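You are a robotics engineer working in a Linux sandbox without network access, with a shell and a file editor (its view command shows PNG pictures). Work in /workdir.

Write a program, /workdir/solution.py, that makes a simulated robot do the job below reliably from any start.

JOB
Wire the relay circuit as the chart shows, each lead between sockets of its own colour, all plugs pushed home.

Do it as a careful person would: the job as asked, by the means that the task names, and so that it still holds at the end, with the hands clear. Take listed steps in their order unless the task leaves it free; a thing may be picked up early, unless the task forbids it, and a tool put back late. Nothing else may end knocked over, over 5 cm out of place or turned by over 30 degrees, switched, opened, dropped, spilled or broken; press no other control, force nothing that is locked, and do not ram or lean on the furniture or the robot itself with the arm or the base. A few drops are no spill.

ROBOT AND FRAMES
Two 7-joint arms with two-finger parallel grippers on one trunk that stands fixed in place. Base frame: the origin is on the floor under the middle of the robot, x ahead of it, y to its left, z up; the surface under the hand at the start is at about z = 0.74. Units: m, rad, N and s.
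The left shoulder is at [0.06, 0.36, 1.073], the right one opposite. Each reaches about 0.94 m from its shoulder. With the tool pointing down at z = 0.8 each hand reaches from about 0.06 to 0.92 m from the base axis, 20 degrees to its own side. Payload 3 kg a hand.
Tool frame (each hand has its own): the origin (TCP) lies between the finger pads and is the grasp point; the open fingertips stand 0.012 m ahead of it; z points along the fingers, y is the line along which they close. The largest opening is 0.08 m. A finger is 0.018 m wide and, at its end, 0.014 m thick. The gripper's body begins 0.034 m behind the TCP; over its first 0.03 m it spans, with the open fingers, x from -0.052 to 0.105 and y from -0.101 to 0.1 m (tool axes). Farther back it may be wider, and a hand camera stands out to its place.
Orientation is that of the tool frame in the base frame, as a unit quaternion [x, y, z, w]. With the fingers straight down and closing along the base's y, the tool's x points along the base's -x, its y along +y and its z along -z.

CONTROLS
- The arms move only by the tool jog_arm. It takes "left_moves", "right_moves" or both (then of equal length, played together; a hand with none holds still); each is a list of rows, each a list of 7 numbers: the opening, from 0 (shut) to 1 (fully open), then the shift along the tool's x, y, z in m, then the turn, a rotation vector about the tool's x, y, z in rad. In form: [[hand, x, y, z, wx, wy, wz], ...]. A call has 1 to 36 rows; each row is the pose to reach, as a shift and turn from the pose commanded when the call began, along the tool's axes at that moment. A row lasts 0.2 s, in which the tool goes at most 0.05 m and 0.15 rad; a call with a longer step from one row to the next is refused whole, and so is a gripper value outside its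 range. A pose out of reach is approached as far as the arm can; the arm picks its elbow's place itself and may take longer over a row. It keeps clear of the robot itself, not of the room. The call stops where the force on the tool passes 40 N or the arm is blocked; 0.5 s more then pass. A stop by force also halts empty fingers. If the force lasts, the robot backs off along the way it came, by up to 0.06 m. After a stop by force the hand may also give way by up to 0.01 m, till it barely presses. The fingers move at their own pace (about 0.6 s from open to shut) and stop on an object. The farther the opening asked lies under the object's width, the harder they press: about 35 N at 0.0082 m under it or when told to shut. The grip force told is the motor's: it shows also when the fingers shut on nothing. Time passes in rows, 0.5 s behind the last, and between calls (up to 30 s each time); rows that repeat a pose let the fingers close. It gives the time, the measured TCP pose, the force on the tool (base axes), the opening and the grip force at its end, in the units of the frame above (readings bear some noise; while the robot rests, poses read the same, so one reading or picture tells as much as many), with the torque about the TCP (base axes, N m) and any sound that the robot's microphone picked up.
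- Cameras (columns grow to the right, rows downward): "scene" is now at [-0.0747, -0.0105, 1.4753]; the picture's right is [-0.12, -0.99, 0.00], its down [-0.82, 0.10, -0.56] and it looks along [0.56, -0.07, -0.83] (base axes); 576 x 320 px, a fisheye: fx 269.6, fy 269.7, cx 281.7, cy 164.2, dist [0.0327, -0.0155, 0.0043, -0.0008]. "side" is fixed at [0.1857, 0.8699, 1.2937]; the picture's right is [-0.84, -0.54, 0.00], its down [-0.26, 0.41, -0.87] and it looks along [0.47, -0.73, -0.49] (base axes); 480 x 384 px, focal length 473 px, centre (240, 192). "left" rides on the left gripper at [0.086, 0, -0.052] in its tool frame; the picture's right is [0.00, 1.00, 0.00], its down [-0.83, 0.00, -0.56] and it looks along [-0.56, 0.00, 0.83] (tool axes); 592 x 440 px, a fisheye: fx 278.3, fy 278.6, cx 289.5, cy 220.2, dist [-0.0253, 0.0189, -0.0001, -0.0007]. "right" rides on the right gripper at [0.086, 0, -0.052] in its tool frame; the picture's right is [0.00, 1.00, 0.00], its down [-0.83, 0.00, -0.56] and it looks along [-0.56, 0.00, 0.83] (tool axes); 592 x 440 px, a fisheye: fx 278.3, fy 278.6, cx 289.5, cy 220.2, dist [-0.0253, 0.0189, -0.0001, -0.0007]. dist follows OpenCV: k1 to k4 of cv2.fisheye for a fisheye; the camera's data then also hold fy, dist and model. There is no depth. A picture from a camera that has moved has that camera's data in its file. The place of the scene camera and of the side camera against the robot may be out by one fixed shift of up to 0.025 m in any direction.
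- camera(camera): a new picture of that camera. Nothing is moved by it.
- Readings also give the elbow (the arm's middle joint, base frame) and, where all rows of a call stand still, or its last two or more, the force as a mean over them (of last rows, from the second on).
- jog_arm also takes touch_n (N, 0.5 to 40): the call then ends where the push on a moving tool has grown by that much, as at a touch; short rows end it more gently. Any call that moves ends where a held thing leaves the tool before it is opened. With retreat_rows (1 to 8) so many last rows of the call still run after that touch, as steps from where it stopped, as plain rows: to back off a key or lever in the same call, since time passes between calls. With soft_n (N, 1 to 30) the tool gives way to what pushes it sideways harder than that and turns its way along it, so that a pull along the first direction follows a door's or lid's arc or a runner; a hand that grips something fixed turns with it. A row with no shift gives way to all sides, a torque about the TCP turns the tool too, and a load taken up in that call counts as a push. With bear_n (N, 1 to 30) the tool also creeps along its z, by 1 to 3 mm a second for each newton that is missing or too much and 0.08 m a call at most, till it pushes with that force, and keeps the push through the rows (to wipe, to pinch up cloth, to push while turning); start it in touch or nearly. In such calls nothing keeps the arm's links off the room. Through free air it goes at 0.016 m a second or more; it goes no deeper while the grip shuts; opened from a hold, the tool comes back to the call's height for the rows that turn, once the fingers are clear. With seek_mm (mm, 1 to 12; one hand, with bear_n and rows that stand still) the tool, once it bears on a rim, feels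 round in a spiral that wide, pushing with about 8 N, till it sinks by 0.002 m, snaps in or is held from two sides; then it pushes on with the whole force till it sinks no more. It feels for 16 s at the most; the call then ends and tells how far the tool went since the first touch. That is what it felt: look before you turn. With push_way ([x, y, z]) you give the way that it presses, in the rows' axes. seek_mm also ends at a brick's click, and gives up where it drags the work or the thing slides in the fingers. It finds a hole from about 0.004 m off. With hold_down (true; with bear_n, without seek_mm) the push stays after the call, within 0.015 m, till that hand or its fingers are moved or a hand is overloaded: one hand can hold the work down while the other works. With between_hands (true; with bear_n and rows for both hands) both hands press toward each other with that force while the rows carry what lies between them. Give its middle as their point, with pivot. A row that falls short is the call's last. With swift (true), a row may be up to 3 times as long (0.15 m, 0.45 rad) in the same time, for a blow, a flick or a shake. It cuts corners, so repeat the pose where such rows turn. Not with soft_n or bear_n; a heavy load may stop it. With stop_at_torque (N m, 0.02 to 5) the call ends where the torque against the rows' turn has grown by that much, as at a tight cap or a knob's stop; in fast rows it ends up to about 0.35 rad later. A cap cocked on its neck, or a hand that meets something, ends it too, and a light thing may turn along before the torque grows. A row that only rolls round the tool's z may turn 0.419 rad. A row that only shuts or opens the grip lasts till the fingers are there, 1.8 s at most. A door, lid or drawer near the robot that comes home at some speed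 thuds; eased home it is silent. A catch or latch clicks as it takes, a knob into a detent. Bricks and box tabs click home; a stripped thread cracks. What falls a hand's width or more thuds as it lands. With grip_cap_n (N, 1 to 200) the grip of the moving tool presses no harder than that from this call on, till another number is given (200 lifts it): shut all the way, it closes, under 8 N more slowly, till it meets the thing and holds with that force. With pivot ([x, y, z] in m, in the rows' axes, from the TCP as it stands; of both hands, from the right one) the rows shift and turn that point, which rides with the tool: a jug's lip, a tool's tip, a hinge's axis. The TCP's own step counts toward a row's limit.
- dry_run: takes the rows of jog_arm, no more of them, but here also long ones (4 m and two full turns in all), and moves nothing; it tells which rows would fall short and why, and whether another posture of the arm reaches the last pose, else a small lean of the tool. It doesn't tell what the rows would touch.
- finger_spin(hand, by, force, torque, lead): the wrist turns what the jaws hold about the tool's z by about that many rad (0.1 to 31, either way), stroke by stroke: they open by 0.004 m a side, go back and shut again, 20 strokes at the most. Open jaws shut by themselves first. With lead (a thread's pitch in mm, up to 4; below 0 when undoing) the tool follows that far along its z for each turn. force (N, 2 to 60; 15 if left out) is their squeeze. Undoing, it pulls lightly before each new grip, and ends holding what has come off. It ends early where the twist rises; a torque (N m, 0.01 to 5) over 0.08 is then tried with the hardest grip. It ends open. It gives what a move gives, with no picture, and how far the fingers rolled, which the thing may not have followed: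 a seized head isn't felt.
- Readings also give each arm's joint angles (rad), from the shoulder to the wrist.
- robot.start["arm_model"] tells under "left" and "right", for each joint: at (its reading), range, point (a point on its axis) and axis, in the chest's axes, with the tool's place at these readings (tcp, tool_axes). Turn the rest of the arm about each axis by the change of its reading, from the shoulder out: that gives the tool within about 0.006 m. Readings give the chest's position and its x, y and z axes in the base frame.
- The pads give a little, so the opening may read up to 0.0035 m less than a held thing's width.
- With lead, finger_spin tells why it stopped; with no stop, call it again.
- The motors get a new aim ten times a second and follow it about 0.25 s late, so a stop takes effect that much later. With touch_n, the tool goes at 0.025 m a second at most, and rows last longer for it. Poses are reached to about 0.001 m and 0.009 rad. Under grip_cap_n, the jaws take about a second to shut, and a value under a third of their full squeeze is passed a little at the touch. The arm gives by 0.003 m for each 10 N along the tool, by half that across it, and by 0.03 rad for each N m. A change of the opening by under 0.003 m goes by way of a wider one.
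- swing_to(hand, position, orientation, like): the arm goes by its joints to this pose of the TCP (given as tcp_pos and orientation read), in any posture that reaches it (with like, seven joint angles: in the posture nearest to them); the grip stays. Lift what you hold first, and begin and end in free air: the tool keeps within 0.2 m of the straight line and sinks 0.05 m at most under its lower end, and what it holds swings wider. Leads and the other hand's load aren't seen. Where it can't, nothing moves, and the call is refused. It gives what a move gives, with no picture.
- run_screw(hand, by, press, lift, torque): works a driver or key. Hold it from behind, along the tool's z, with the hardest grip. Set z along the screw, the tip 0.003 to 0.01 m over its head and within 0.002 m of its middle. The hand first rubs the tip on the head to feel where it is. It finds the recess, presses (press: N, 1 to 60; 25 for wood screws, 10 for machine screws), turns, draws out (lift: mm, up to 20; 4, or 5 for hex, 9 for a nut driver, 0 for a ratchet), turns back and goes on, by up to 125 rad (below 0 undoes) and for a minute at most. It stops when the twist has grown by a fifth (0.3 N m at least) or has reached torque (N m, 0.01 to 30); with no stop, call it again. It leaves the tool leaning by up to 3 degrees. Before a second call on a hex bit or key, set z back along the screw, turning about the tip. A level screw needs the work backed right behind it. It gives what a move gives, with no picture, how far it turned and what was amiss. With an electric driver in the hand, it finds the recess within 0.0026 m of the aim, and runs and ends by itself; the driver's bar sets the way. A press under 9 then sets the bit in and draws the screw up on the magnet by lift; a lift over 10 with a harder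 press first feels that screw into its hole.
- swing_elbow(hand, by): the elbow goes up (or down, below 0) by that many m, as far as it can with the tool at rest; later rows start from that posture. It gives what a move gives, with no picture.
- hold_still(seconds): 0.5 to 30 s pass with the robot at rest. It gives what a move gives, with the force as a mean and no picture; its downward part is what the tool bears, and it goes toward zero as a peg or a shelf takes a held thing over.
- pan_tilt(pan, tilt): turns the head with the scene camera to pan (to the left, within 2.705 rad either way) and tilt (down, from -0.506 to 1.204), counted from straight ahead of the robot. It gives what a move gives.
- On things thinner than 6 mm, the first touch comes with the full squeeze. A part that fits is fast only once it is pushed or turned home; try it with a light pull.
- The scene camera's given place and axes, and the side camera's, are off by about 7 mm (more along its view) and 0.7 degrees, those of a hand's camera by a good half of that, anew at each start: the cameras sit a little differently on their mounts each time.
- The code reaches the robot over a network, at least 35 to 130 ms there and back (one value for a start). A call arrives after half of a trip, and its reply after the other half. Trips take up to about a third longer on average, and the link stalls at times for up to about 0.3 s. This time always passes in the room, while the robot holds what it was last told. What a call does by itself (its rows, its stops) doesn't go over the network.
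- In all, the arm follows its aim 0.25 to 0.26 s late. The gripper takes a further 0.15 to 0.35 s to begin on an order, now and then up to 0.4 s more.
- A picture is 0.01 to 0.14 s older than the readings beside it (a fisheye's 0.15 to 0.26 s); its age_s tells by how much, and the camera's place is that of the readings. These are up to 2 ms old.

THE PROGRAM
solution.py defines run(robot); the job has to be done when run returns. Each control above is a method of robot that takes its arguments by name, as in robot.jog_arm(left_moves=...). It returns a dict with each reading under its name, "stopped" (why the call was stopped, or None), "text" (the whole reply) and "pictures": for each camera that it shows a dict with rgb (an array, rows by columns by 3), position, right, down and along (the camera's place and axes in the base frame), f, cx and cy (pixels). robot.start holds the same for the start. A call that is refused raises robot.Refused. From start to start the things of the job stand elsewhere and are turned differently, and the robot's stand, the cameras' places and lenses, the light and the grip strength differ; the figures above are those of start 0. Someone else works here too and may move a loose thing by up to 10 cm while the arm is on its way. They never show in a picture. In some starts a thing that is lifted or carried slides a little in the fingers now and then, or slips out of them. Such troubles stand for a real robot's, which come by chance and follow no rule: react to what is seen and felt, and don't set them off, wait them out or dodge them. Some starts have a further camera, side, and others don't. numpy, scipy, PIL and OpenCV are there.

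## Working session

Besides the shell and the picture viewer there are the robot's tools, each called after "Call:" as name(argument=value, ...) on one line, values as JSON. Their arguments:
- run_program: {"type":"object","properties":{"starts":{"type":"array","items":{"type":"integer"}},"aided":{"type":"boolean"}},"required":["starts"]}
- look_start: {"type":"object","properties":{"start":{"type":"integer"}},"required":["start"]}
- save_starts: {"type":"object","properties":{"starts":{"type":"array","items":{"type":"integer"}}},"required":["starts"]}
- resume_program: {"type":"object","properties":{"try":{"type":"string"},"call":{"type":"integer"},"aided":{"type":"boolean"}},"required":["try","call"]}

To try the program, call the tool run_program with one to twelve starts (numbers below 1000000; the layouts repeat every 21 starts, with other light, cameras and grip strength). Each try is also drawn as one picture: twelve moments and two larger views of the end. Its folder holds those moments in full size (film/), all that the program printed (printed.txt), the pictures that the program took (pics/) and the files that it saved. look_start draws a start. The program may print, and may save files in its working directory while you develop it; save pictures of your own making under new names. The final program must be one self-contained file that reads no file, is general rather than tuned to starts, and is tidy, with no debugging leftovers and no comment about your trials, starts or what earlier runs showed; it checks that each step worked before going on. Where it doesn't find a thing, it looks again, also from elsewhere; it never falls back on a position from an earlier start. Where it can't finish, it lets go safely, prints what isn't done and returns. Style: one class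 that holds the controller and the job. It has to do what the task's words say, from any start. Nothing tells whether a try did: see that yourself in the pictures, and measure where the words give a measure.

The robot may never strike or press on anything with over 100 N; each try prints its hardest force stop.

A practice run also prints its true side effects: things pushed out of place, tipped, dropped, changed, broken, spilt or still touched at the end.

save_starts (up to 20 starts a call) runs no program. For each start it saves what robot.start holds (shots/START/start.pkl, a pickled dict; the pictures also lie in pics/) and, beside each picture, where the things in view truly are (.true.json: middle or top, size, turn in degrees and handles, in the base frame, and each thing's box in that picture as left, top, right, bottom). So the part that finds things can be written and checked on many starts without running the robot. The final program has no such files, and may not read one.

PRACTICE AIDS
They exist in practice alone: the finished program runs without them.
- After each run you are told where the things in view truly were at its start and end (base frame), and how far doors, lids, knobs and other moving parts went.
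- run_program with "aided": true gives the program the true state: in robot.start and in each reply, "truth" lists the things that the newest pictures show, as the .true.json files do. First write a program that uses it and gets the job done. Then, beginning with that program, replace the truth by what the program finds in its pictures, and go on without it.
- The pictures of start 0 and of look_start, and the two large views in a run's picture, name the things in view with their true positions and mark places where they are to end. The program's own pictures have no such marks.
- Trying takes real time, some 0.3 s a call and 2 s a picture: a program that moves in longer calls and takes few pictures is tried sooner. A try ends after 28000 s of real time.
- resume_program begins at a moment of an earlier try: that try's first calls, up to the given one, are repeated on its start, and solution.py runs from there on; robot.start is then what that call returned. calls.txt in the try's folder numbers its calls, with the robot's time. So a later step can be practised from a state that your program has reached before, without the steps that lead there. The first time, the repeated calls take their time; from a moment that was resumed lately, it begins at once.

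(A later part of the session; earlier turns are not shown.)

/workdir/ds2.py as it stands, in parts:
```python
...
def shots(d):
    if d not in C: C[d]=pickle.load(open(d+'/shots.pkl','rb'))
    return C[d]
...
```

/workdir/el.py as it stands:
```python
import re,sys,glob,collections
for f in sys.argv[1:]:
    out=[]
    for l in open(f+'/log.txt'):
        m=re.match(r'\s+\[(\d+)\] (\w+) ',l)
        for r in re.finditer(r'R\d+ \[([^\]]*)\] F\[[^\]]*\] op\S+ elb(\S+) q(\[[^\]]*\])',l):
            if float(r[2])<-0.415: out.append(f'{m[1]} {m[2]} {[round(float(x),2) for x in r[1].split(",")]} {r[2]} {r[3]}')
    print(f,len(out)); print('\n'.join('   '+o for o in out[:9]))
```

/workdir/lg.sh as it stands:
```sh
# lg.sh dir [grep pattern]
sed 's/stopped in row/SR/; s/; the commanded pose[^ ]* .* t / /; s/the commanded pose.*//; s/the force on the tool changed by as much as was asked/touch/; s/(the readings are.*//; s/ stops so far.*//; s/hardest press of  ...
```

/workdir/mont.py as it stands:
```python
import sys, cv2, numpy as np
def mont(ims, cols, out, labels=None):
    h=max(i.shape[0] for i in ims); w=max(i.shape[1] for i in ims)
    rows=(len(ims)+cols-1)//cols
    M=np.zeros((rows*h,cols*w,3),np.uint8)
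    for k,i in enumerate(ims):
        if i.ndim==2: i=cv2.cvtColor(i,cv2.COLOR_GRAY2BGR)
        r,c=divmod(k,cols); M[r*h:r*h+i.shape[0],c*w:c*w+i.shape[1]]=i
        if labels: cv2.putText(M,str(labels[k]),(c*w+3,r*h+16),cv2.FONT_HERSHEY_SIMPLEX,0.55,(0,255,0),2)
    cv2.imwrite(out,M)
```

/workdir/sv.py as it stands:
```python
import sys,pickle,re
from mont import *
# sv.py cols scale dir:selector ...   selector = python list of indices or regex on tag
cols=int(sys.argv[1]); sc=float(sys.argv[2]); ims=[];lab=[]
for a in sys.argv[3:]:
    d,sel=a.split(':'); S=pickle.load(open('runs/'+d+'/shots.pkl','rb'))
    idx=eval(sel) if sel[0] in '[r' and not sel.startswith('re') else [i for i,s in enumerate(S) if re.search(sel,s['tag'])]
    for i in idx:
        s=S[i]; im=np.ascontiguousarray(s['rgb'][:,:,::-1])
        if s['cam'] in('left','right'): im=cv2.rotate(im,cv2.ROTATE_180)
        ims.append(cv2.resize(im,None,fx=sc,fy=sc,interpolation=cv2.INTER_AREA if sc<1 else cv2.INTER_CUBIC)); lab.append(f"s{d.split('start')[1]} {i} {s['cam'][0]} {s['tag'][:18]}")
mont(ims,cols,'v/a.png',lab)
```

View /workdir/v/a.png

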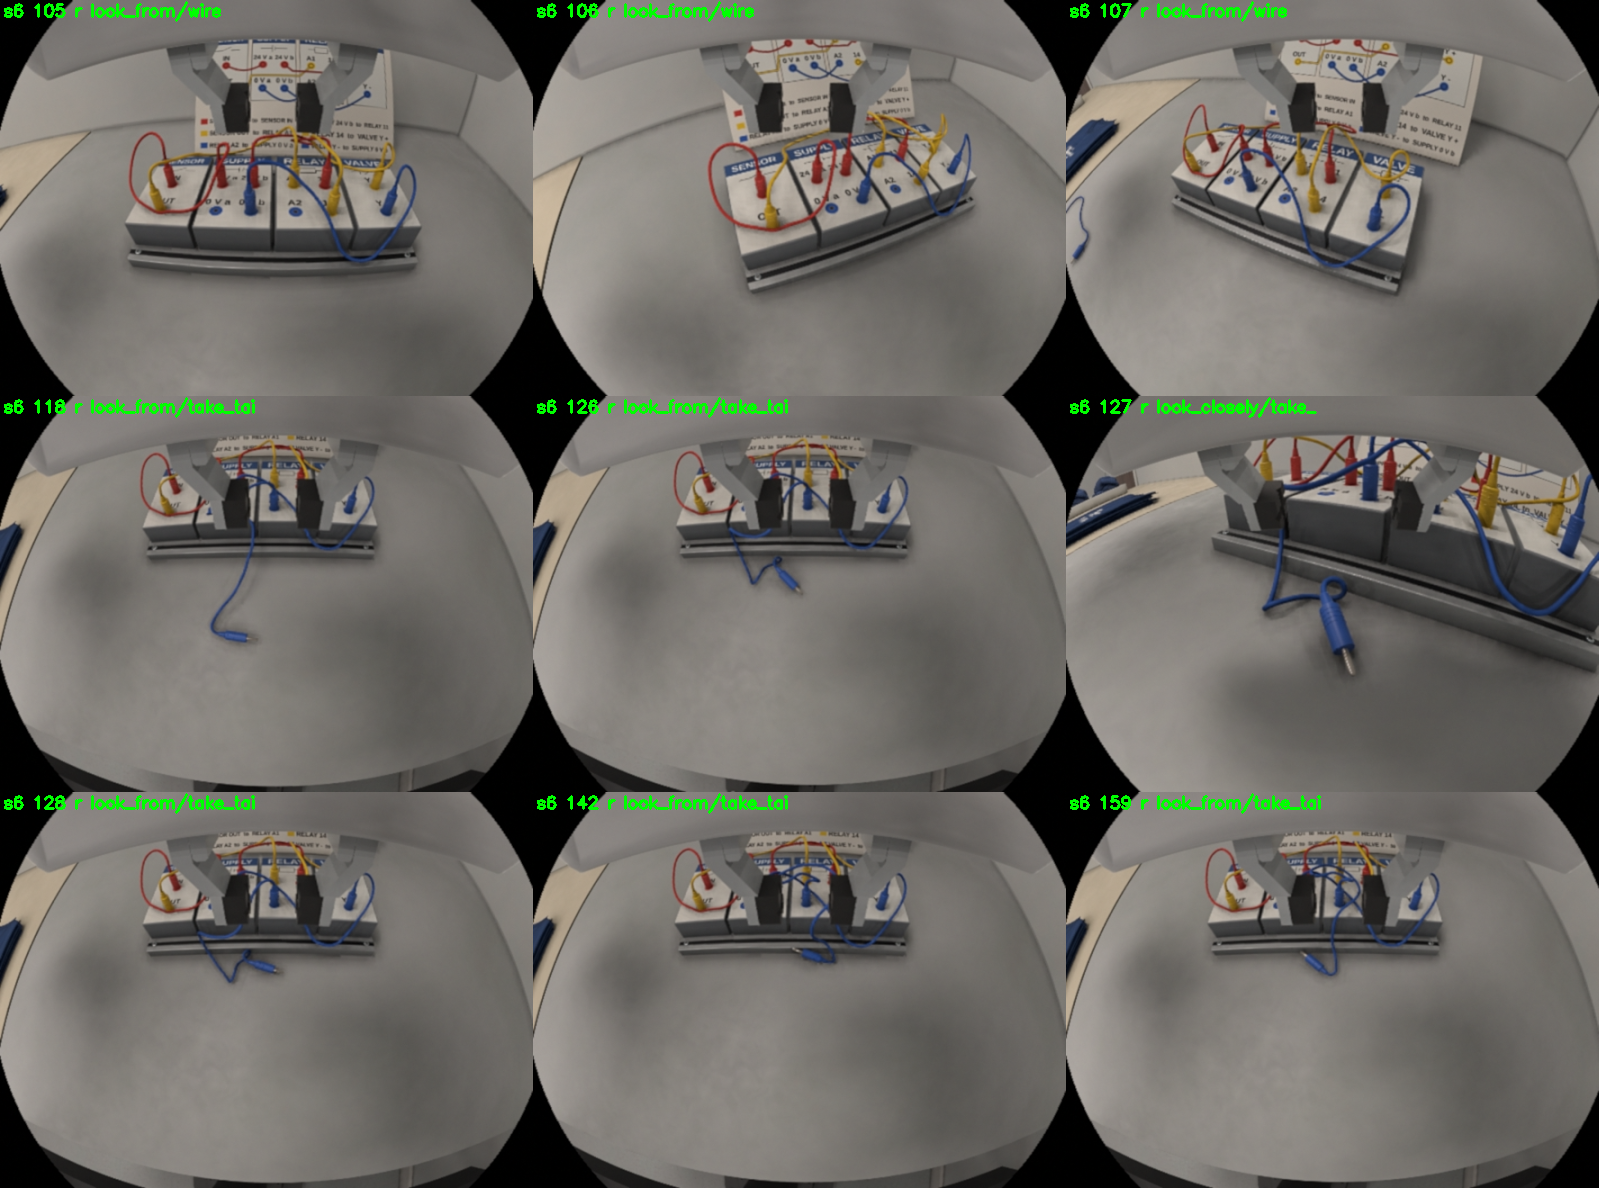

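```bash
cd /workdir && sh lg.sh runs/011_start6 . 190 | awk '/\[495\]/{f=1} /\[560\]/{f=0} f' | grep -v "swing\|look_from t\|settle" | cut -c1-170; python3 sv.py 3 0.9 "011_start6:[120,121,122,123,124,125,135,136,141]"
```

```text
   [495] shot 119 right look_closely/take_tail
   [496] pick t=965.2 R3 [0.4391, -0.0467, 0.7806] F[-0.5, 0.7, -0.2] op26.3 elb-0.21 q[0.4, 0.8, 0.4, -0.7, 1.4]  
   [498] lower t=968.6 R14 [0.4405, -0.0456, 0.7551] F[-0.5, -0.3, 0.2] op26.3 elb-0.21 q[0.4, 0.8, 0.4, -0.7, 1.4] SR 10: touch; 
   [499] grip t=969.9 R1 [0.4405, -0.0456, 0.7551] F[0.09, 0.05, -0.05] op12.0 elb-0.21 q[0.4, 0.8, 0.4, -0.7, 1.4]  
   [500] pick t=971.1 R3 [0.4405, -0.0456, 0.8158] F[-0.4, -0.6, -0.9] op12.0 elb-0.22 q[0.4, 0.7, 0.5, -0.7, 1.5]  
   [501] plug_in t=977.0 R19 [0.5361, -0.0124, 0.9183] F[-0.5, 0.3, -1.0] op12.0 elb-0.12 q[1.9, 0.7, -1.2, -0.1, -0.1]  
   [503] shot 120 left look_from/plug_in
   [504] shot 121 right measure_grip/connect
FIT [0.0108 0.     0.0231] 44.83138516873085 28
   [506] plug_in t=989.2 R4 [0.6119, -0.0116, 0.8615] F[-0.7, 0.1, 0.4] op12.0 elb-0.1 q[1.5, 0.8, -0.9, -0.1, -0.2]  
   [507] push_home t=990.3 R2 [0.612, -0.0124, 0.842] F[-0.3, 0.0, 0.7] op12.0 elb-0.09 q[1.5, 0.9, -0.9, -0.1, -0.2]  
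   [508] push_home t=993.7 R3 [0.6124, -0.0118, 0.8275] F[0.04, -0.28, 5.96] op12.0 elb-0.08 q[1.5, 0.9, -0.9, -0.1, -0.2] SR 3: it sank and bears again, or is held from 
DEPTH [0.     0.0003 0.0034] None
   [509] plug_in t=996.0 R7 [0.6126, -0.0114, 0.8571] F[0.6, -0.7, -0.6] op12.0 elb-0.09 q[1.5, 0.9, -0.9, -0.1, -0.2]  
   [510] plug_in t=997.6 R5 [0.537, -0.0126, 0.9203] F[-0.5, 0.3, -0.3] op12.0 elb-0.12 q[1.9, 0.7, -1.2, -0.1, -0.1]  
   [512] shot 122 left look_from/plug_in
   [513] shot 123 right measure_grip/connect
FIT [0.0108 0.     0.023 ] 45.08737663875117 26
   [515] plug_in t=1008.5 R4 [0.6113, -0.0127, 0.8594] F[0.2, 0.8, 0.6] op12.0 elb-0.1 q[1.5, 0.8, -0.9, -0.1, -0.2]  
   [516] sweep t=1013.5 R22 [0.6032, -0.0121, 0.8423] F[0.7, 0.3, -0.4] op12.0 elb-0.09 q[1.5, 0.9, -0.9, -0.1, -0.2]  
   [517] sweep t=1014.5 R1 [0.6037, -0.0114, 0.857] F[-0.9, 0.2, 0.4] op12.0 elb-0.09 q[1.5, 0.9, -0.9, -0.1, -0.2]  
   [518] push_home t=1015.5 R2 [0.6115, -0.0126, 0.8435] F[-1.1, -0.7, 0.2] op12.0 elb-0.09 q[1.5, 0.9, -0.9, -0.1, -0.2]  
   [521] push_home t=1020.6 R3 [0.6125, -0.0118, 0.8276] F[0.31, -0.22, 5.44] op12.0 elb-0.08 q[1.5, 0.9, -0.9, -0.0, -0.2] SR 3: it sank and bears again, or is held from
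DEPTH [0.0001 0.0003 0.0036] None
   [522] plug_in t=1022.6 R7 [0.6127, -0.0117, 0.8578] F[0.1, 0.4, -0.9] op12.0 elb-0.09 q[1.5, 0.9, -0.9, -0.0, -0.2]  
   [523] plug_in t=1024.2 R5 [0.5362, -0.013, 0.9193] F[-0.5, 0.4, -0.2] op12.0 elb-0.12 q[1.9, 0.7, -1.2, -0.0, -0.1]  
   [526] shot 124 left look_from/plug_in
   [527] shot 125 right measure_grip/connect
FIT [0.0111 0.     0.0239] 46.06295770198076 29
   [530] plug_in t=1037.7 R4 [0.6115, -0.0128, 0.8608] F[0.0, -0.9, -0.5] op12.0 elb-0.09 q[1.5, 0.9, -0.9, -0.0, -0.2]  
   [531] sweep t=1042.7 R22 [0.6019, -0.011, 0.8425] F[0.8, 0.0, -0.1] op12.0 elb-0.08 q[1.5, 0.9, -0.9, 0.0, -0.2]  
   [532] sweep t=1043.5 R1 [0.6023, -0.0114, 0.8566] F[0.1, 0.0, 0.0] op12.0 elb-0.09 q[1.5, 0.9, -0.9, 0.0, -0.2]  
   [533] push_home t=1044.6 R2 [0.6114, -0.0121, 0.8444] F[0.5, 0.6, -0.3] op12.0 elb-0.09 q[1.5, 0.9, -0.9, 0.0, -0.2]  
   [534] push_home t=1057.0 R3 [0.6116, -0.01, 0.8268] F[0.33, -0.28, 7.97] op12.0 elb-0.07 q[1.5, 1.0, -0.9, 0.1, -0.2] SR 3: it sank and bears again, or is held from tw
DEPTH [0.0001 0.0021 0.0021] None
   [535] plug_in t=1059.0 R7 [0.6125, -0.01, 0.8564] F[0.1, 1.1, -0.2] op12.0 elb-0.08 q[1.6, 0.9, -0.9, 0.1, -0.2]  
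RELAY A2 to SUPPLY 0V a: the plug didn't go home in SUPPLY 0V a
   [536] recover t=1061.1 R7 [0.6126, -0.0108, 0.9166] F[-0.1, 0.0, 0.0] op12.0 elb-0.1 q[1.6, 0.8, -1.0, 0.0, -0.1]  
   [537] set_down t=1066.0 R21 [0.3652, -0.1054, 0.7802] F[0.9, 0.6, 0.2] op12.0 elb-0.15 q[1.2, 0.7, -0.7, 0.8, 1.3]  
   [538] lower t=1068.0 R7 [0.3658, -0.1051, 0.7567] F[0.4, -0.1, 0.9] op12.0 elb-0.14 q[1.2, 0.7, -0.6, 0.8, 1.3]  
   [539] grip t=1069.6 R1 [0.3659, -0.1051, 0.7567] F[-0.14, 0.25, 0.24] op20.9 elb-0.14 q[1.2, 0.7, -0.6, 0.8, 1.3]  
   [540] set_down t=1070.6 R2 [0.3654, -0.1052, 0.8064] F[-0.3, -0.9, -0.4] op20.9 elb-0.16 q[1.2, 0.6, -0.7, 0.7, 1.4]  
   [545] shot 126 right look_from/take_tail
   [546] look_closely t=1084.0 R12 [0.5223, -0.0798, 0.8249] F[0.18, 0.4, -0.19] op50.0 elb-0.27 q[0.5, 0.4, -0.0, -0.4, -0.1]  
   [547] shot 127 right look_closely/take_tail
   [548] pick t=1086.9 R4 [0.5203, -0.0727, 0.7834] F[-0.1, -0.6, -0.3] op26.0 elb-0.22 q[0.7, 0.5, -0.3, -0.6, -0.2]  
   [549] lower t=1089.5 R14 [0.5234, -0.0745, 0.7587] F[-0.7, 0.0, 1.4] op26.0 elb-0.2 q[0.8, 0.6, -0.3, -0.6, -0.2] SR 10: touch; 
   [550] grip t=1090.7 R1 [0.5234, -0.0745, 0.7587] F[0.0, 0.02, 0.46] op11.9 elb-0.2 q[0.8, 0.6, -0.3, -0.6, -0.2]  
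   [551] pick t=1091.9 R3 [0.5162, -0.0696, 0.8182] F[0.4, 0.0, 0.1] op11.9 elb-0.24 q[0.7, 0.4, -0.2, -0.6, -0.1]  
   [552] set_down t=1096.7 R21 [0.3673, -0.1054, 0.7783] F[0.2, 0.6, 0.1] op11.9 elb-0.26 q[0.5, 0.3, 0.1, 0.3, 0.5]  
   [553] lower t=1098.5 R6 [0.3667, -0.1048, 0.7561] F[0.2, -0.3, 1.5] op11.9 elb-0.25 q[0.6, 0.4, 0.1, 0.3, 0.4]  
   [554] grip t=1100.1 R1 [0.367, -0.105, 0.7552] F[0.2, 0.11, 0.37] op21.1 elb-0.25 q[0.6, 0.4, 0.1, 0.3, 0.4]  
   [555] set_down t=1101.1 R2 [0.3659, -0.1048, 0.8049] F[-0.7, -0.9, 0.8] op21.1 elb-0.27 q[0.6, 0.2, 0.1, 0.3, 0.6]  
   [559] shot 128 right look_from/take_tail
```

View /workdir/v/a.png

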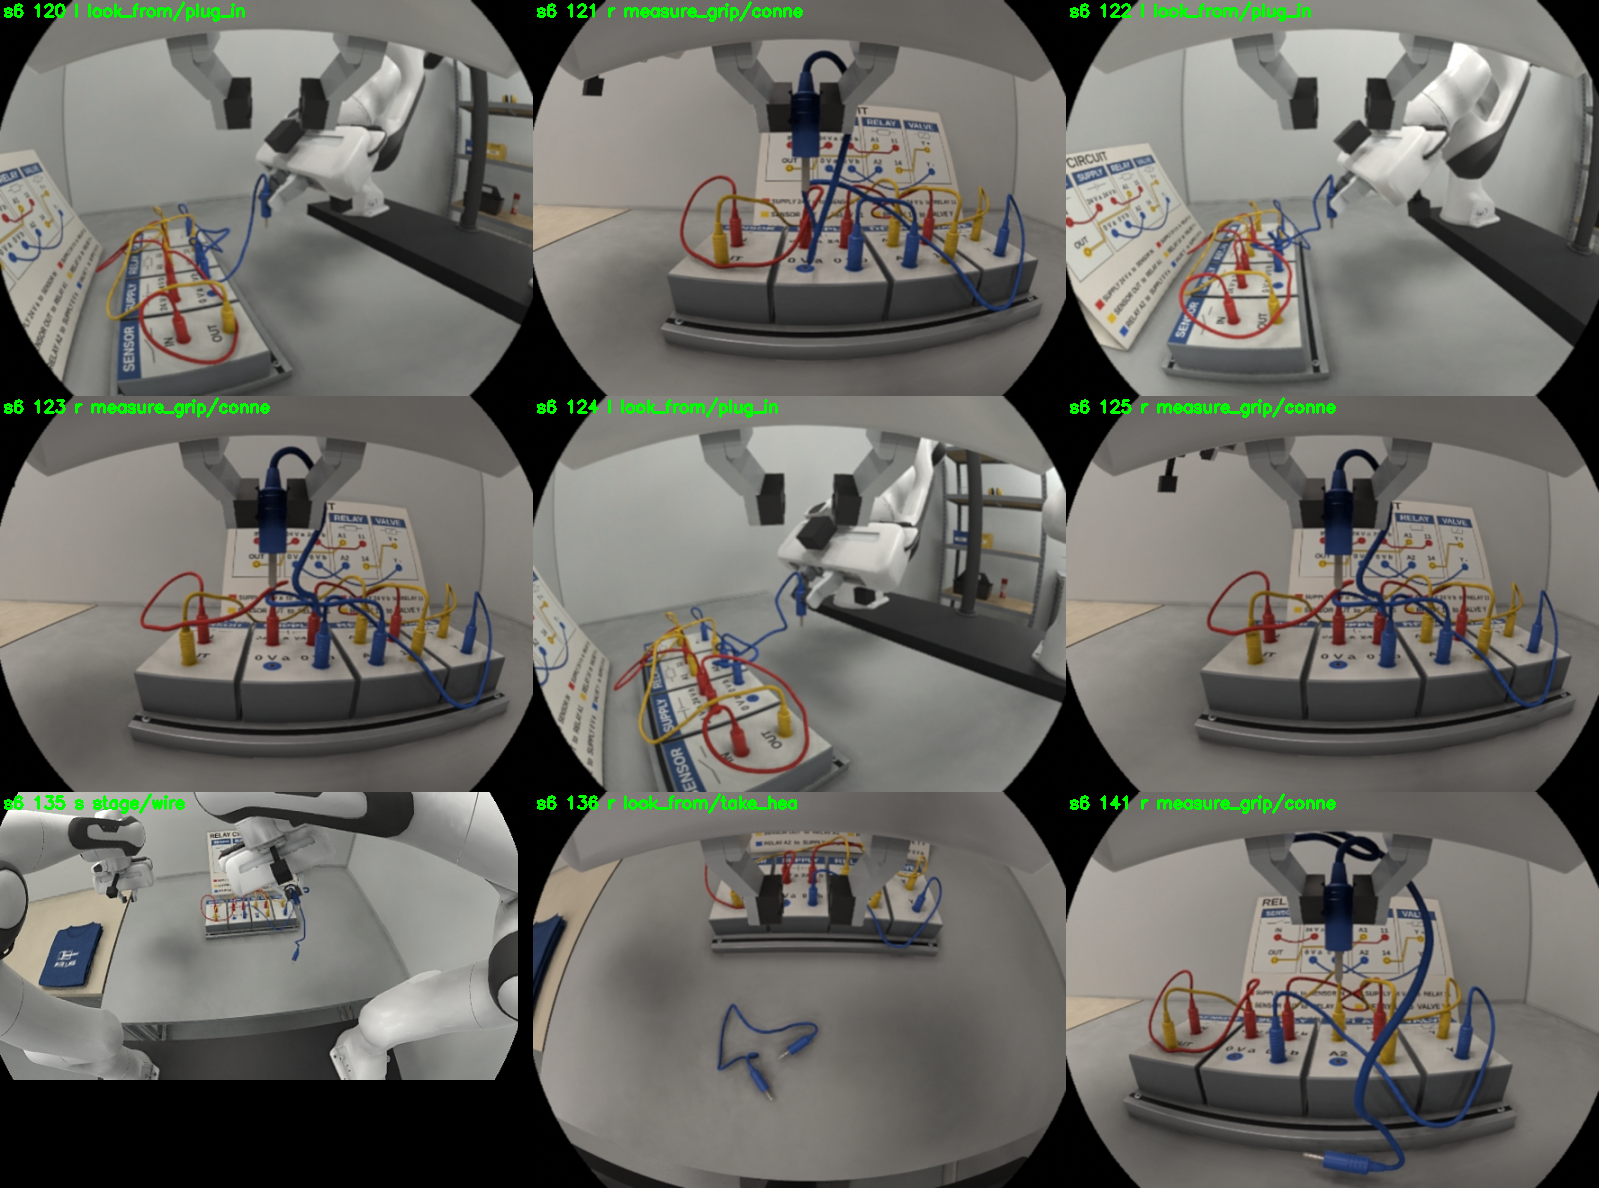

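```bash
cd /workdir && python3 el.py runs/011_start* | cut -c1-130 | head -60; sh lg.sh runs/011_start2 . 200 | awk '/\[36[0-9]\]/{f=1} /\[392\]/{f=0} f' | cut -c1-190 | grep -v shot
```

```text
runs/011_start0 0

runs/011_start1 0

runs/011_start10 0

runs/011_start14 0

runs/011_start2 9
   374 plug_in [0.53, -0.12, 0.92] -0.43 [-0.9, 0.5, 1.4, -2.0, 0.7]
   379 plug_in [0.61, -0.12, 0.86] -0.45 [-0.6, 0.8, 1.1, -2.2, 0.8]
   380 push_home [0.61, -0.12, 0.84] -0.45 [-0.6, 0.8, 1.1, -2.2, 0.8]
   381 settle [0.61, -0.12, 0.84] -0.45 [-0.6, 0.8, 1.1, -2.2, 0.8]
   382 settle [0.61, -0.12, 0.84] -0.46 [-0.6, 0.9, 1.1, -2.2, 0.8]
   383 settle [0.61, -0.12, 0.84] -0.46 [-0.6, 0.9, 1.1, -2.2, 0.8]
   384 push_home [0.61, -0.12, 0.82] -0.46 [-0.6, 0.9, 1.0, -2.3, 0.9]
   385 grip [0.61, -0.12, 0.82] -0.46 [-0.6, 0.9, 1.0, -2.3, 0.9]
   386 plug_in [0.54, -0.12, 0.98] -0.49 [-1.1, 0.7, 1.6, -1.9, 0.9]
runs/011_start3 0

runs/011_start6 4
   642 swing [0.52, -0.48, 1.04] -0.53 [-1.8, 0.5, 1.7, -0.5, 1.4]
   715 lay_out [0.29, -0.13, 1.19] -0.45 [1.7, -0.5, -0.8, -0.1, 2.0]
   717 lay_out [0.29, -0.13, 1.13] -0.45 [1.7, -0.5, -0.8, -0.2, 1.8]
   898 swing [0.52, -0.48, 1.04] -0.49 [-1.8, 0.4, 1.7, -0.4, 1.4]
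runs/011_start7 0

   [360] lay_out t=660.5 R5 [0.2818, -0.1252, 1.1517] F[0.16, -0.17, -0.39] op11.6 elb-0.32 q[0.1, -0.4, 0.6, 0.1, 1.9]  
   [361] set_down t=664.5 R17 [0.3863, 0.0187, 0.7784] F[-0.3, -1.5, -0.4] op11.6 elb-0.28 q[0.2, 0.6, 0.6, -0.2, 0.5]  
   [362] lower t=666.4 R7 [0.385, 0.0188, 0.7564] F[0.7, 0.0, 0.4] op11.6 elb-0.27 q[0.2, 0.6, 0.5, -0.2, 0.5]  
   [363] grip t=667.5 R1 [0.385, 0.0189, 0.7565] F[-0.01, -0.01, -0.1] op20.7 elb-0.27 q[0.2, 0.6, 0.5, -0.2, 0.5]  
   [364] set_down t=668.5 R2 [0.3844, 0.0185, 0.8063] F[-1.2, -0.1, -0.1] op20.9 elb-0.29 q[0.1, 0.5, 0.7, -0.1, 0.6]  
   [365] swing t=670.4 R7 [0.4344, -0.0536, 1.0039] F[-0.3, 0.3, 0.3] op20.7 elb-0.31 q[-0.1, -0.0, 0.8, 0.2, 1.1]  
   [366] look_from t=671.6 R3 [0.4337, -0.0533, 1.0017] F[-0.13, -0.09, 0.03] op20.7 elb-0.31 q[-0.1, -0.0, 0.8, 0.2, 1.1]  
   [368] look_closely t=675.6 R15 [0.3359, -0.1231, 0.8234] F[0.38, -0.22, -0.45] op49.6 elb-0.34 q[-0.2, 0.2, 0.6, 0.9, 0.8]  
   [370] pick t=677.7 R3 [0.3327, -0.1214, 0.7797] F[-0.2, 0.0, 0.1] op25.9 elb-0.35 q[-0.2, 0.4, 0.6, 0.9, 0.7]  
   [371] lower t=680.6 R14 [0.3339, -0.1207, 0.755] F[-0.3, 0.7, 0.6] op25.9 elb-0.35 q[-0.2, 0.5, 0.6, 0.9, 0.6] SR 12: touch; 
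   [372] grip t=681.8 R1 [0.3331, -0.1211, 0.7552] F[0.16, 0.08, 0.14] op11.9 elb-0.35 q[-0.2, 0.5, 0.6, 0.9, 0.6]  
   [373] pick t=683.0 R3 [0.3333, -0.1209, 0.8145] F[0.5, 0.2, 0.1] op11.8 elb-0.34 q[-0.2, 0.3, 0.6, 0.9, 0.8]  
   [374] plug_in t=687.2 R16 [0.5343, -0.1213, 0.9206] F[-0.1, -0.5, 0.0] op11.8 elb-0.43 q[-0.9, 0.5, 1.4, -2.0, 0.7]  
   [375] look_from t=691.9 L20 [0.6157, 0.0538, 1.0125] F[-0.09, -0.29, 0.14] op20.9 elb0.31 q[0.2, 0.4, 0.1, 0.7, 1.2]  
FIT [ 0.0117 -0.      0.0228] 44.601221744652186 27
   [378] swing t=696.8 L18 [0.521, 0.4188, 1.0387] F[1.0, 0.4, 0.0] op20.9 elb0.37 q[-0.0, -0.1, -0.1, -0.0, 1.3]  
   [379] plug_in t=698.1 R4 [0.6142, -0.1227, 0.8597] F[-0.1, -0.4, 0.9] op11.8 elb-0.45 q[-0.6, 0.8, 1.1, -2.2, 0.8]  
   [380] push_home t=699.0 R2 [0.6135, -0.1212, 0.8439] F[0.2, 0.2, -0.1] op11.8 elb-0.45 q[-0.6, 0.8, 1.1, -2.2, 0.8]  
   [381] settle t=699.8 R1 [0.6137, -0.1211, 0.8439] F[0.3, -0.5, -0.4] op11.8 elb-0.45 q[-0.6, 0.8, 1.1, -2.2, 0.8]  
   [382] settle t=700.5 R1 [0.6118, -0.1201, 0.844] F[-0.1, 1.6, -0.9] op11.8 elb-0.46 q[-0.6, 0.9, 1.1, -2.2, 0.8]  
   [383] settle t=701.3 R1 [0.6123, -0.121, 0.8436] F[-0.6, 0.0, -0.5] op11.8 elb-0.46 q[-0.6, 0.9, 1.1, -2.2, 0.8]  
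   [384] push_home t=706.2 R3 [0.6124, -0.1208, 0.8237] F[-0.13, -0.35, 5.04] op11.8 elb-0.46 q[-0.6, 0.9, 1.0, -2.3, 0.9] SR 3: it sank and bears again, or is held from two sides snap the r
DEPTH [-0.0004  0.0004 -0.0008] snap
   [385] grip t=707.3 R1 [0.6124, -0.1208, 0.8237] F[-0.1, 0.16, -0.2] op20.6 elb-0.46 q[-0.6, 0.9, 1.0, -2.3, 0.9]  
   [386] plug_in t=710.4 R8 [0.5442, -0.1191, 0.9829] F[-1.1, 0.4, 0.7] op20.6 elb-0.49 q[-1.1, 0.7, 1.6, -1.9, 0.9] SR 8: the arm was blocked; 
VALVE Y- to SUPPLY 0V b: the right hand didn't get through: SR 8: the arm was blocked; 
   [387] swing t=714.2 R0 [0.5202, -0.3799, 1.0405] F[0.5, 0.9, 0.2] op20.6 elb-0.36 q[-0.1, -0.1, 0.1, -0.0, 1.3]  
   [388] swing t=716.9 R7 [0.434, -0.1232, 1.0012] F[-0.6, 0.0, 0.6] op20.6 elb-0.33 q[0.2, -0.1, 0.4, 0.2, 1.1]  
   [389] look_from t=718.8 R3 [0.4345, -0.1203, 1.0022] F[0.07, 0.08, -0.09] op20.6 elb-0.33 q[0.2, -0.1, 0.4, 0.2, 1.1]  
   [391] look_closely t=721.0 R7 [0.4223, -0.1416, 0.8248] F[0.37, -0.1, -0.78] op49.7 elb-0.31 q[0.1, 0.5, 0.3, 0.2, 1.2]  
```

```bash
cd /workdir && for s in 6 10 14; do echo == $s; sh lg.sh runs/011_start$s . 170 | grep -B13 "sits badly" | grep -v "swing\|look_from t"; done; for s in 3 2; do sh lg.sh runs/011_start$s . 170 | grep -B3 "can't be gripped where"; done
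```

```text
== 6
   [151] shot 42 right look_from/take_head
   [152] look_closely t=279.9 R12 [0.3878, -0.1488, 0.8246] F[0.33, 0.17, -0.9] op49.8 elb-0.28 q[0.3, 0.4, 0.2, 0.1, 1.3]  
   [153] shot 43 right look_closely/take_head
   [154] pick t=281.8 R3 [0.3868, -0.1505, 0.7799] F[0.5, -0.2, -0.2] op26.0 elb-0.28 q[0.3, 0.6, 0.2, 0.0, 1.2]  
   [155] lower t=284.6 R14 [0.3865, -0.1502, 0.7549] F[0.5, 0.6, 0.5] op26.0 elb-0.27 q[0.3, 0.6, 0.2, 0.0, 1.2] SR 11: touch; 
   [156] grip t=285.6 R1 [0.3865, -0.1502, 0.7549] F[-0.13, 0.17, 0.17] op12.0 elb-0.27 q[0.3, 0.6, 0.2, 0.0, 1.2]  
   [157] pick t=286.8 R3 [0.3862, -0.1501, 0.815] F[0.4, 0.3, -0.2] op12.0 elb-0.28 q[0.3, 0.5, 0.2, 0.1, 1.3]  
   [158] plug_in t=291.4 R14 [0.5349, -0.0127, 0.9215] F[0.2, 0.2, -0.5] op12.0 elb-0.12 q[1.9, 0.7, -1.2, -0.1, -0.1]  
   [160] shot 44 left look_from/plug_in
   [161] shot 45 right measure_grip/connect
FIT [0.0096 0.     0.0219] 62.220539903907714 23
SUPPLY 24V a to SENSOR IN: the plug sits badly in the fingers
== 10
   [168] look_closely t=316.3 L15 [0.4499, -0.0215, 0.8282] F[0.3, 0.04, -0.81] op49.9 elb0.23 q[0.4, 0.8, 0.4, -0.0, 1.6]  
   [169] shot 38 left look_closely/take_tail
   [170] pick t=318.0 L3 [0.4547, -0.0237, 0.7803] F[0.0, -0.1, 0.6] op26.1 elb0.22 q[0.4, 0.9, 0.4, -0.1, 1.5]  
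   [171] lower t=320.8 L14 [0.454, -0.0243, 0.7552] F[0.8, 0.3, 0.6] op26.0 elb0.21 q[0.4, 1.0, 0.4, -0.1, 1.5] SR 11: touch; 
   [172] grip t=322.0 L1 [0.4549, -0.0245, 0.7549] F[-0.15, 0.08, 0.25] op12.2 elb0.21 q[0.4, 1.0, 0.4, -0.1, 1.5]  
   [173] pick t=323.2 L3 [0.4544, -0.023, 0.8146] F[0.3, 0.5, -0.2] op12.2 elb0.22 q[0.4, 0.9, 0.4, -0.0, 1.6]  
   [174] plug_in t=327.7 L14 [0.5362, 0.0615, 0.9204] F[0.5, 0.4, -0.5] op12.2 elb0.13 q[1.8, 0.6, -1.2, 0.1, -0.2]  
   [176] shot 39 right look_from/plug_in
   [177] shot 40 left measure_grip/connect
FIT [0.0069 0.     0.0216] 61.11291348833123 24
SUPPLY 24V a to SENSOR IN: the plug sits badly in the fingers
== 14
   [68] look_closely t=115.5 L19 [0.5015, 0.1016, 0.8283] F[0.16, 0.25, -0.79] op49.5 elb0.27 q[0.2, 0.7, 0.6, -0.8, 1.5]  
   [69] shot 21 left look_closely/take_head
   [70] pick t=117.0 L3 [0.4973, 0.0986, 0.7773] F[-1.3, 1.2, 0.1] op25.7 elb0.26 q[0.2, 0.8, 0.5, -0.8, 1.5]  
   [71] settle t=117.8 L1 [0.4976, 0.0988, 0.7796] F[-0.2, 0.2, 0.8] op25.7 elb0.26 q[0.2, 0.8, 0.5, -0.8, 1.5]  
   [72] lower t=120.2 L13 [0.4957, 0.0984, 0.755] F[1.2, 0.0, 0.6] op25.5 elb0.26 q[0.2, 0.9, 0.5, -0.8, 1.4] SR 10: touch; 
   [73] grip t=121.5 L1 [0.4956, 0.0984, 0.755] F[-0.08, 0.06, -0.11] op11.3 elb0.26 q[0.2, 0.9, 0.5, -0.8, 1.4]  
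   [74] pick t=122.8 L3 [0.4947, 0.0972, 0.8142] F[-0.9, -0.6, 0.6] op11.3 elb0.26 q[0.2, 0.7, 0.6, -0.8, 1.5]  
   [75] plug_in t=127.3 L19 [0.6364, -0.0462, 0.9202] F[0.2, 0.5, -1.3] op11.3 elb0.22 q[0.7, 0.5, -0.1, -1.4, 0.4]  
   [77] shot 22 right look_from/plug_in
   [78] shot 23 left measure_grip/connect
FIT [ 0.015  -0.      0.0196] 56.058582696823976 28
RELAY 11 to SUPPLY 24V b: the plug sits badly in the fingers
   [168] shot 41 left look_from/take_tail
   [169] look_closely t=304.6 L12 [0.4967, 0.1268, 0.8234] F[0.51, -0.03, -0.7] op49.6 elb0.32 q[0.0, 0.6, 0.3, 0.3, 1.3]  
   [170] shot 42 left look_closely/take_tail
SUPPLY 24V a to SENSOR IN: a plug can't be gripped where it was seen
   [390] shot 90 right look_from/take_tail
   [391] look_closely t=721.0 R7 [0.4223, -0.1416, 0.8248] F[0.37, -0.1, -0.78] op49.7 elb-0.31 q[0.1, 0.5, 0.3, 0.2, 1.2]  
   [392] shot 91 right look_closely/take_tail
VALVE Y- to SUPPLY 0V b: a plug can't be gripped where it was seen
--
   [619] shot 138 left look_from/take_head
   [620] look_closely t=1180.9 L12 [0.3911, 0.1276, 0.8254] F[0.2, -0.09, -0.63] op50.2 elb0.29 q[0.2, 0.5, 0.3, 0.1, 1.3]  
   [621] shot 139 left look_closely/take_head
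RELAY A2 to SUPPLY 0V a: a plug can't be gripped where it was seen
```

```bash
cd /workdir && python3 - <<'E'
import pickle,numpy as np
np.set_printoptions(precision=3,suppress=True)
for st in (0,3,7,10,14):
    S=pickle.load(open(f'runs/011_start{st}/shots.pkl','rb'))
    for i,s in enumerate(S):
        if s['cam']=='scene':
            T=s['truth']; 
            h=[h for h in ('left','right') if s['state']['held'][h] is not None][0]
            tcp=np.array(s['rep'][h+'_tcp_pos'])
            P=[np.array(t['middle']) for t in T if 'plug' in t['name']]
            if not P: print(st,i,'none'); continue
            hd=min(P,key=lambda p:np.linalg.norm(p-tcp))
            c=[p for p in P if p is not hd and np.linalg.norm((p-tcp)[:2])<0.12 and abs(p[2]-0.812)>0.001 and p[2]>0.748]
            print(st,i,s['tag'][:6],h[0],'tcp',tcp,'head',hd-tcp,'tail',[ (p-tcp,round(p[2],3)) for p in c])
print([t for t in T if 'lead' in t['name']][0])
E
sh lg.sh runs/011_start6 . 190 | awk '/\[637\]/{f=1} /\[645\]/{f=0} f'
```

```text
   [637] lay_out t=1276.0 R5 [0.2901, -0.1256, 1.1293] F[0.2, -0.21, -0.76] op12.2 elb-0.27 q[-0.3, -0.5, 0.9, 0.2, 1.9]  
   [638] set_down t=1280.2 R18 [0.3939, 0.0325, 0.78] F[0.8, 0.7, 0.5] op12.2 elb-0.35 q[-0.2, 1.0, 0.9, -0.2, 1.0]  
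   [639] lower t=1282.3 R7 [0.394, 0.0328, 0.7569] F[-0.3, 1.4, 0.6] op12.2 elb-0.35 q[-0.2, 1.0, 0.9, -0.2, 1.0]  
   [640] grip t=1283.8 R1 [0.394, 0.0328, 0.757] F[0.15, -0.03, -0.25] op21.2 elb-0.35 q[-0.2, 1.0, 0.9, -0.2, 1.0]  
   [641] set_down t=1284.8 R2 [0.3941, 0.0329, 0.8071] F[0.0, -0.2, -0.5] op21.2 elb-0.35 q[-0.2, 0.9, 0.9, -0.1, 1.0]  
RELAY A2 to SUPPLY 0V a: the lead's free plug couldn't be had
   [642] swing t=1289.0 R18 [0.5201, -0.4805, 1.0409] F[-0.7, 0.3, 0.7] op21.2 elb-0.53 q[-1.8, 0.5, 1.7, -0.5, 1.4]  
   [643] swing t=1292.8 R0 [0.5201, -0.4806, 1.0406] F[-0.1, 0.2, -0.1] op21.2 elb-0.38 q[-0.4, -0.0, 0.2, -0.1, 1.3]  
   [644] look_from t=1294.8 L7 [0.4263, 0.1609, 1.0301] F[-0.26, -0.39, 0.22] op21.0 elb0.33 q[0.1, -0.2, 0.3, 0.2, 1.3] R7 [0.426, -0.3202, 1.0297] F[-0.1, 0.26, 0.13] op21.2 elb-0.33 q[-0.Traceback (most recent call last):
  File "<stdin>", line 10, in <module>
KeyError: 'middle'
```

```bash
cd /workdir && python3 - <<'E'
import pickle,numpy as np,cv2
from mont import *
ims=[];lab=[]
for st in (0,3,7,10,14):
    S=pickle.load(open(f'runs/011_start{st}/shots.pkl','rb'))
    seen=set()
    for i,s in enumerate(S):
        n=len(s.get('state',{}).get('plugged',{}))
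        if s['tag']=='look_from/wire' and n in (6,8,10,12) and n not in seen:
            seen.add(n)
            im=cv2.rotate(np.ascontiguousarray(s['rgb'][:,:,::-1]),cv2.ROTATE_180)[100:300,105:495]
            ims.append(im); lab.append(f's{st} n{n}')
mont(ims,4,'v/a.png',lab)
E
```

```text
(no output)
```

View /workdir/v/a.png

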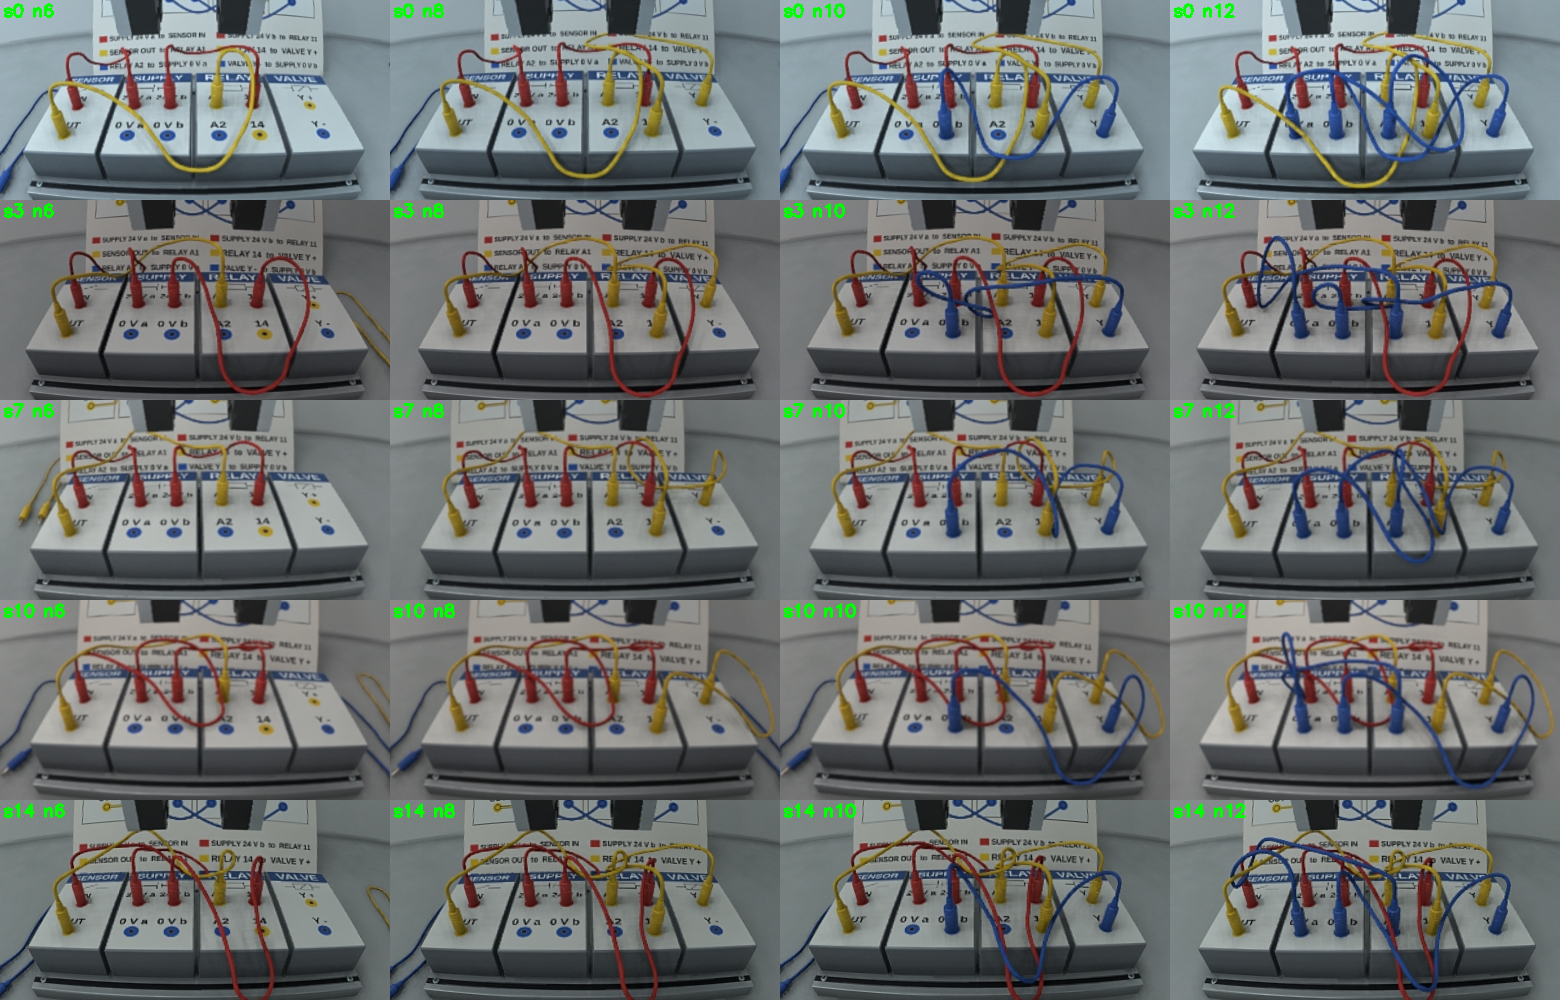

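```bash
cd /workdir && python3 - <<'E'
import pickle,numpy as np
np.set_printoptions(precision=3,suppress=True)
S=pickle.load(open(f'runs/011_start0/shots.pkl','rb'))
s=[s for s in S if s['cam']=='scene'][0]
print(s['truth'][0]); print(s['truth'][1])
E
```

```text
{'name': 'red lead', 'centre': [0.367, 0.003, 1.029], 'corners': [[0.307, -0.016, 1.193], [0.369, -0.025, 1.038], [0.394, 0.053, 0.85], [0.394, 0.053, 0.85]], 'top_z': 1.193}
{'name': 'red plug', 'centre': [0.396, 0.059, 0.824], 'size': [0.013, 0.013, 0.056], 'yaw': -91.0, 'tilt': 14, 'foot_top_z': [0.795, 0.853]}
```

```bash
cd /workdir && python3 - <<'E'
import pickle,numpy as np
np.set_printoptions(precision=3,suppress=True)
for st in (0,3,7,10,14):
    S=pickle.load(open(f'runs/011_start{st}/shots.pkl','rb'))
    for i,s in enumerate(S):
        if s['cam']=='scene':
            T=s['truth']; 
            h=[h for h in ('left','right') if s['state']['held'][h] is not None][0]
            tcp=np.array(s['rep'][h+'_tcp_pos'])
            P=[(np.array(t['centre']),t['tilt']) for t in T if 'plug' in t['name']]
            c=[(p-tcp,round(p[2],3),tl) for p,tl in P if np.linalg.norm((p-tcp)[:2])<0.16 and abs(p[2]-0.812)>0.001 and p[2]>0.748]
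            if c: print(st,i,s['tag'][:5],h[0],tcp,*['%s z%.3f t%d |'%x for x in c])
E
python3 - <<'E'
import json,glob,numpy as np
t=json.load(open(glob.glob('/workdir/shots/0/pics/*scene*.true.json')[0]))
print(t if isinstance(t,dict) and 0 else (t[0] if isinstance(t,list) else list(t.items())[0]))
E
```

```text
0 13 stage l [ 0.285 -0.019  1.2  ] [ 0.111  0.078 -0.376] z0.824 t14 | [-0.004  0.003 -0.009] z1.191 t87 |
0 28 stage r [0.284 0.159 1.187] [ 0.03   0.089 -0.367] z0.820 t19 | [-0.004 -0.    -0.011] z1.176 t78 |
0 43 stage l [0.283 0.024 1.198] [-0.007  0.003 -0.007] z1.191 t91 | [ 0.119  0.064 -0.38 ] z0.818 t11 |
0 59 stage r [ 0.283 -0.078  1.201] [ 0.052  0.012 -0.392] z0.809 t7 | [-0.009 -0.003 -0.007] z1.194 t95 |
0 89 stage l [0.28  0.027 1.209] [-0.004  0.002 -0.005] z1.204 t105 | [ 0.07   0.008 -0.401] z0.808 t3 |
3 13 park/ l [0.321 0.44  1.215] [ 0.066 -0.014 -0.373] z0.842 t52 | [-0.007 -0.002 -0.007] z1.208 t108 |
3 19 stage r [ 0.331 -0.067  1.204] [-0.005 -0.003 -0.009] z1.195 t95 | [-0.011 -0.059 -0.346] z0.858 t46 |
3 36 stage l [0.331 0.107 1.207] [ 0.122  0.046 -0.389] z0.818 t10 | [-0.005  0.003 -0.007] z1.200 t99 |
3 53 stage l [ 0.331 -0.026  1.198] [ 0.134  0.056 -0.374] z0.824 t13 | [-0.005  0.003 -0.008] z1.190 t86 |
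3 72 stage r [ 0.331 -0.124  1.208] [ 0.049  0.003 -0.398] z0.810 t7 | [-0.004 -0.003 -0.008] z1.200 t100 |
3 87 stage l [ 0.333 -0.127  1.19 ] [ 0.045  0.013 -0.35 ] z0.840 t41 | [-0.002  0.001 -0.009] z1.181 t79 |
7 13 park/ l [0.271 0.349 1.218] [-0.007  0.    -0.009] z1.209 t110 | [ 0.023  0.007 -0.414] z0.804 t5 |
7 19 stage r [ 0.283 -0.119  1.205] [-0.007 -0.003 -0.006] z1.199 t98 | [-0.002  0.006 -0.396] z0.809 t16 |
7 26 park/ l [0.248 0.351 1.217] [ 0.101 -0.004 -0.468] z0.749 t97 | [ 0.017  0.001 -0.015] z1.202 t109 | [ 0.076  0.064 -0.41 ] z0.807 t10 |
7 32 stage r [ 0.281 -0.12   1.205] [ 0.078  0.04  -0.391] z0.814 t13 | [-0.007 -0.003 -0.007] z1.198 t97 |
7 47 stage l [0.282 0.056 1.203] [ 0.12   0.053 -0.384] z0.819 t11 | [-0.006  0.003 -0.007] z1.196 t94 |
7 67 stage l [ 0.281 -0.076  1.193] [-0.001  0.003 -0.011] z1.182 t82 | [ 0.089  0.034 -0.383] z0.810 t6 |
7 82 stage l [ 0.288 -0.175  1.2  ] [-0.014  0.001 -0.007] z1.193 t92 |
7 112 stage l [ 0.283 -0.075  1.181] [ 0.092  0.033 -0.376] z0.805 t12 | [-0.001  0.002 -0.008] z1.173 t74 |
10 13 stage r [ 0.28  -0.165  1.211] [-0.007 -0.002 -0.006] z1.205 t100 | [ 0.133  0.007 -0.392] z0.819 t22 |
10 30 stage l [0.279 0.014 1.199] [-0.005  0.004 -0.009] z1.190 t89 | [ 0.113  0.036 -0.385] z0.814 t5 |
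10 51 stage l [ 0.282 -0.124  1.188] [ 0.132  0.038 -0.372] z0.816 t10 | [-0.001  0.002 -0.009] z1.179 t79 |
10 66 stage r [ 0.278 -0.227  1.214] [-0.006 -0.003 -0.008] z1.206 t104 | [ 0.045 -0.008 -0.405] z0.809 t7 |
10 100 stage l [ 0.282 -0.125  1.205] [-0.004  0.001 -0.007] z1.198 t94 | [ 0.113  0.061 -0.386] z0.819 t10 |
14 13 park/ l [0.373 0.44  1.216] [ 0.135 -0.064 -0.39 ] z0.826 t14 | [-0.005 -0.001 -0.006] z1.210 t108 |
14 19 stage r [ 0.381 -0.067  1.202] [ 0.015  0.013 -0.379] z0.823 t32 | [-0.006 -0.002 -0.008] z1.194 t92 |
14 29 stage r [ 0.383 -0.065  1.203] [ 0.082  0.035 -0.376] z0.827 t24 | [-0.005 -0.003 -0.009] z1.194 t94 |
14 44 stage l [0.382 0.11  1.202] [-0.006  0.002 -0.008] z1.194 t97 |
14 61 stage l [ 0.381 -0.022  1.199] [-0.005  0.002 -0.011] z1.188 t85 |
14 76 stage r [ 0.38  -0.123  1.205] [ 0.062 -0.001 -0.399] z0.806 t4 | [-0.008 -0.003 -0.009] z1.196 t99 |
14 110 stage l [ 0.382 -0.028  1.196] [ 0.114  0.049 -0.381] z0.815 t14 | [-0.005  0.002 -0.008] z1.188 t84 |
('time_s', 0.0)
```

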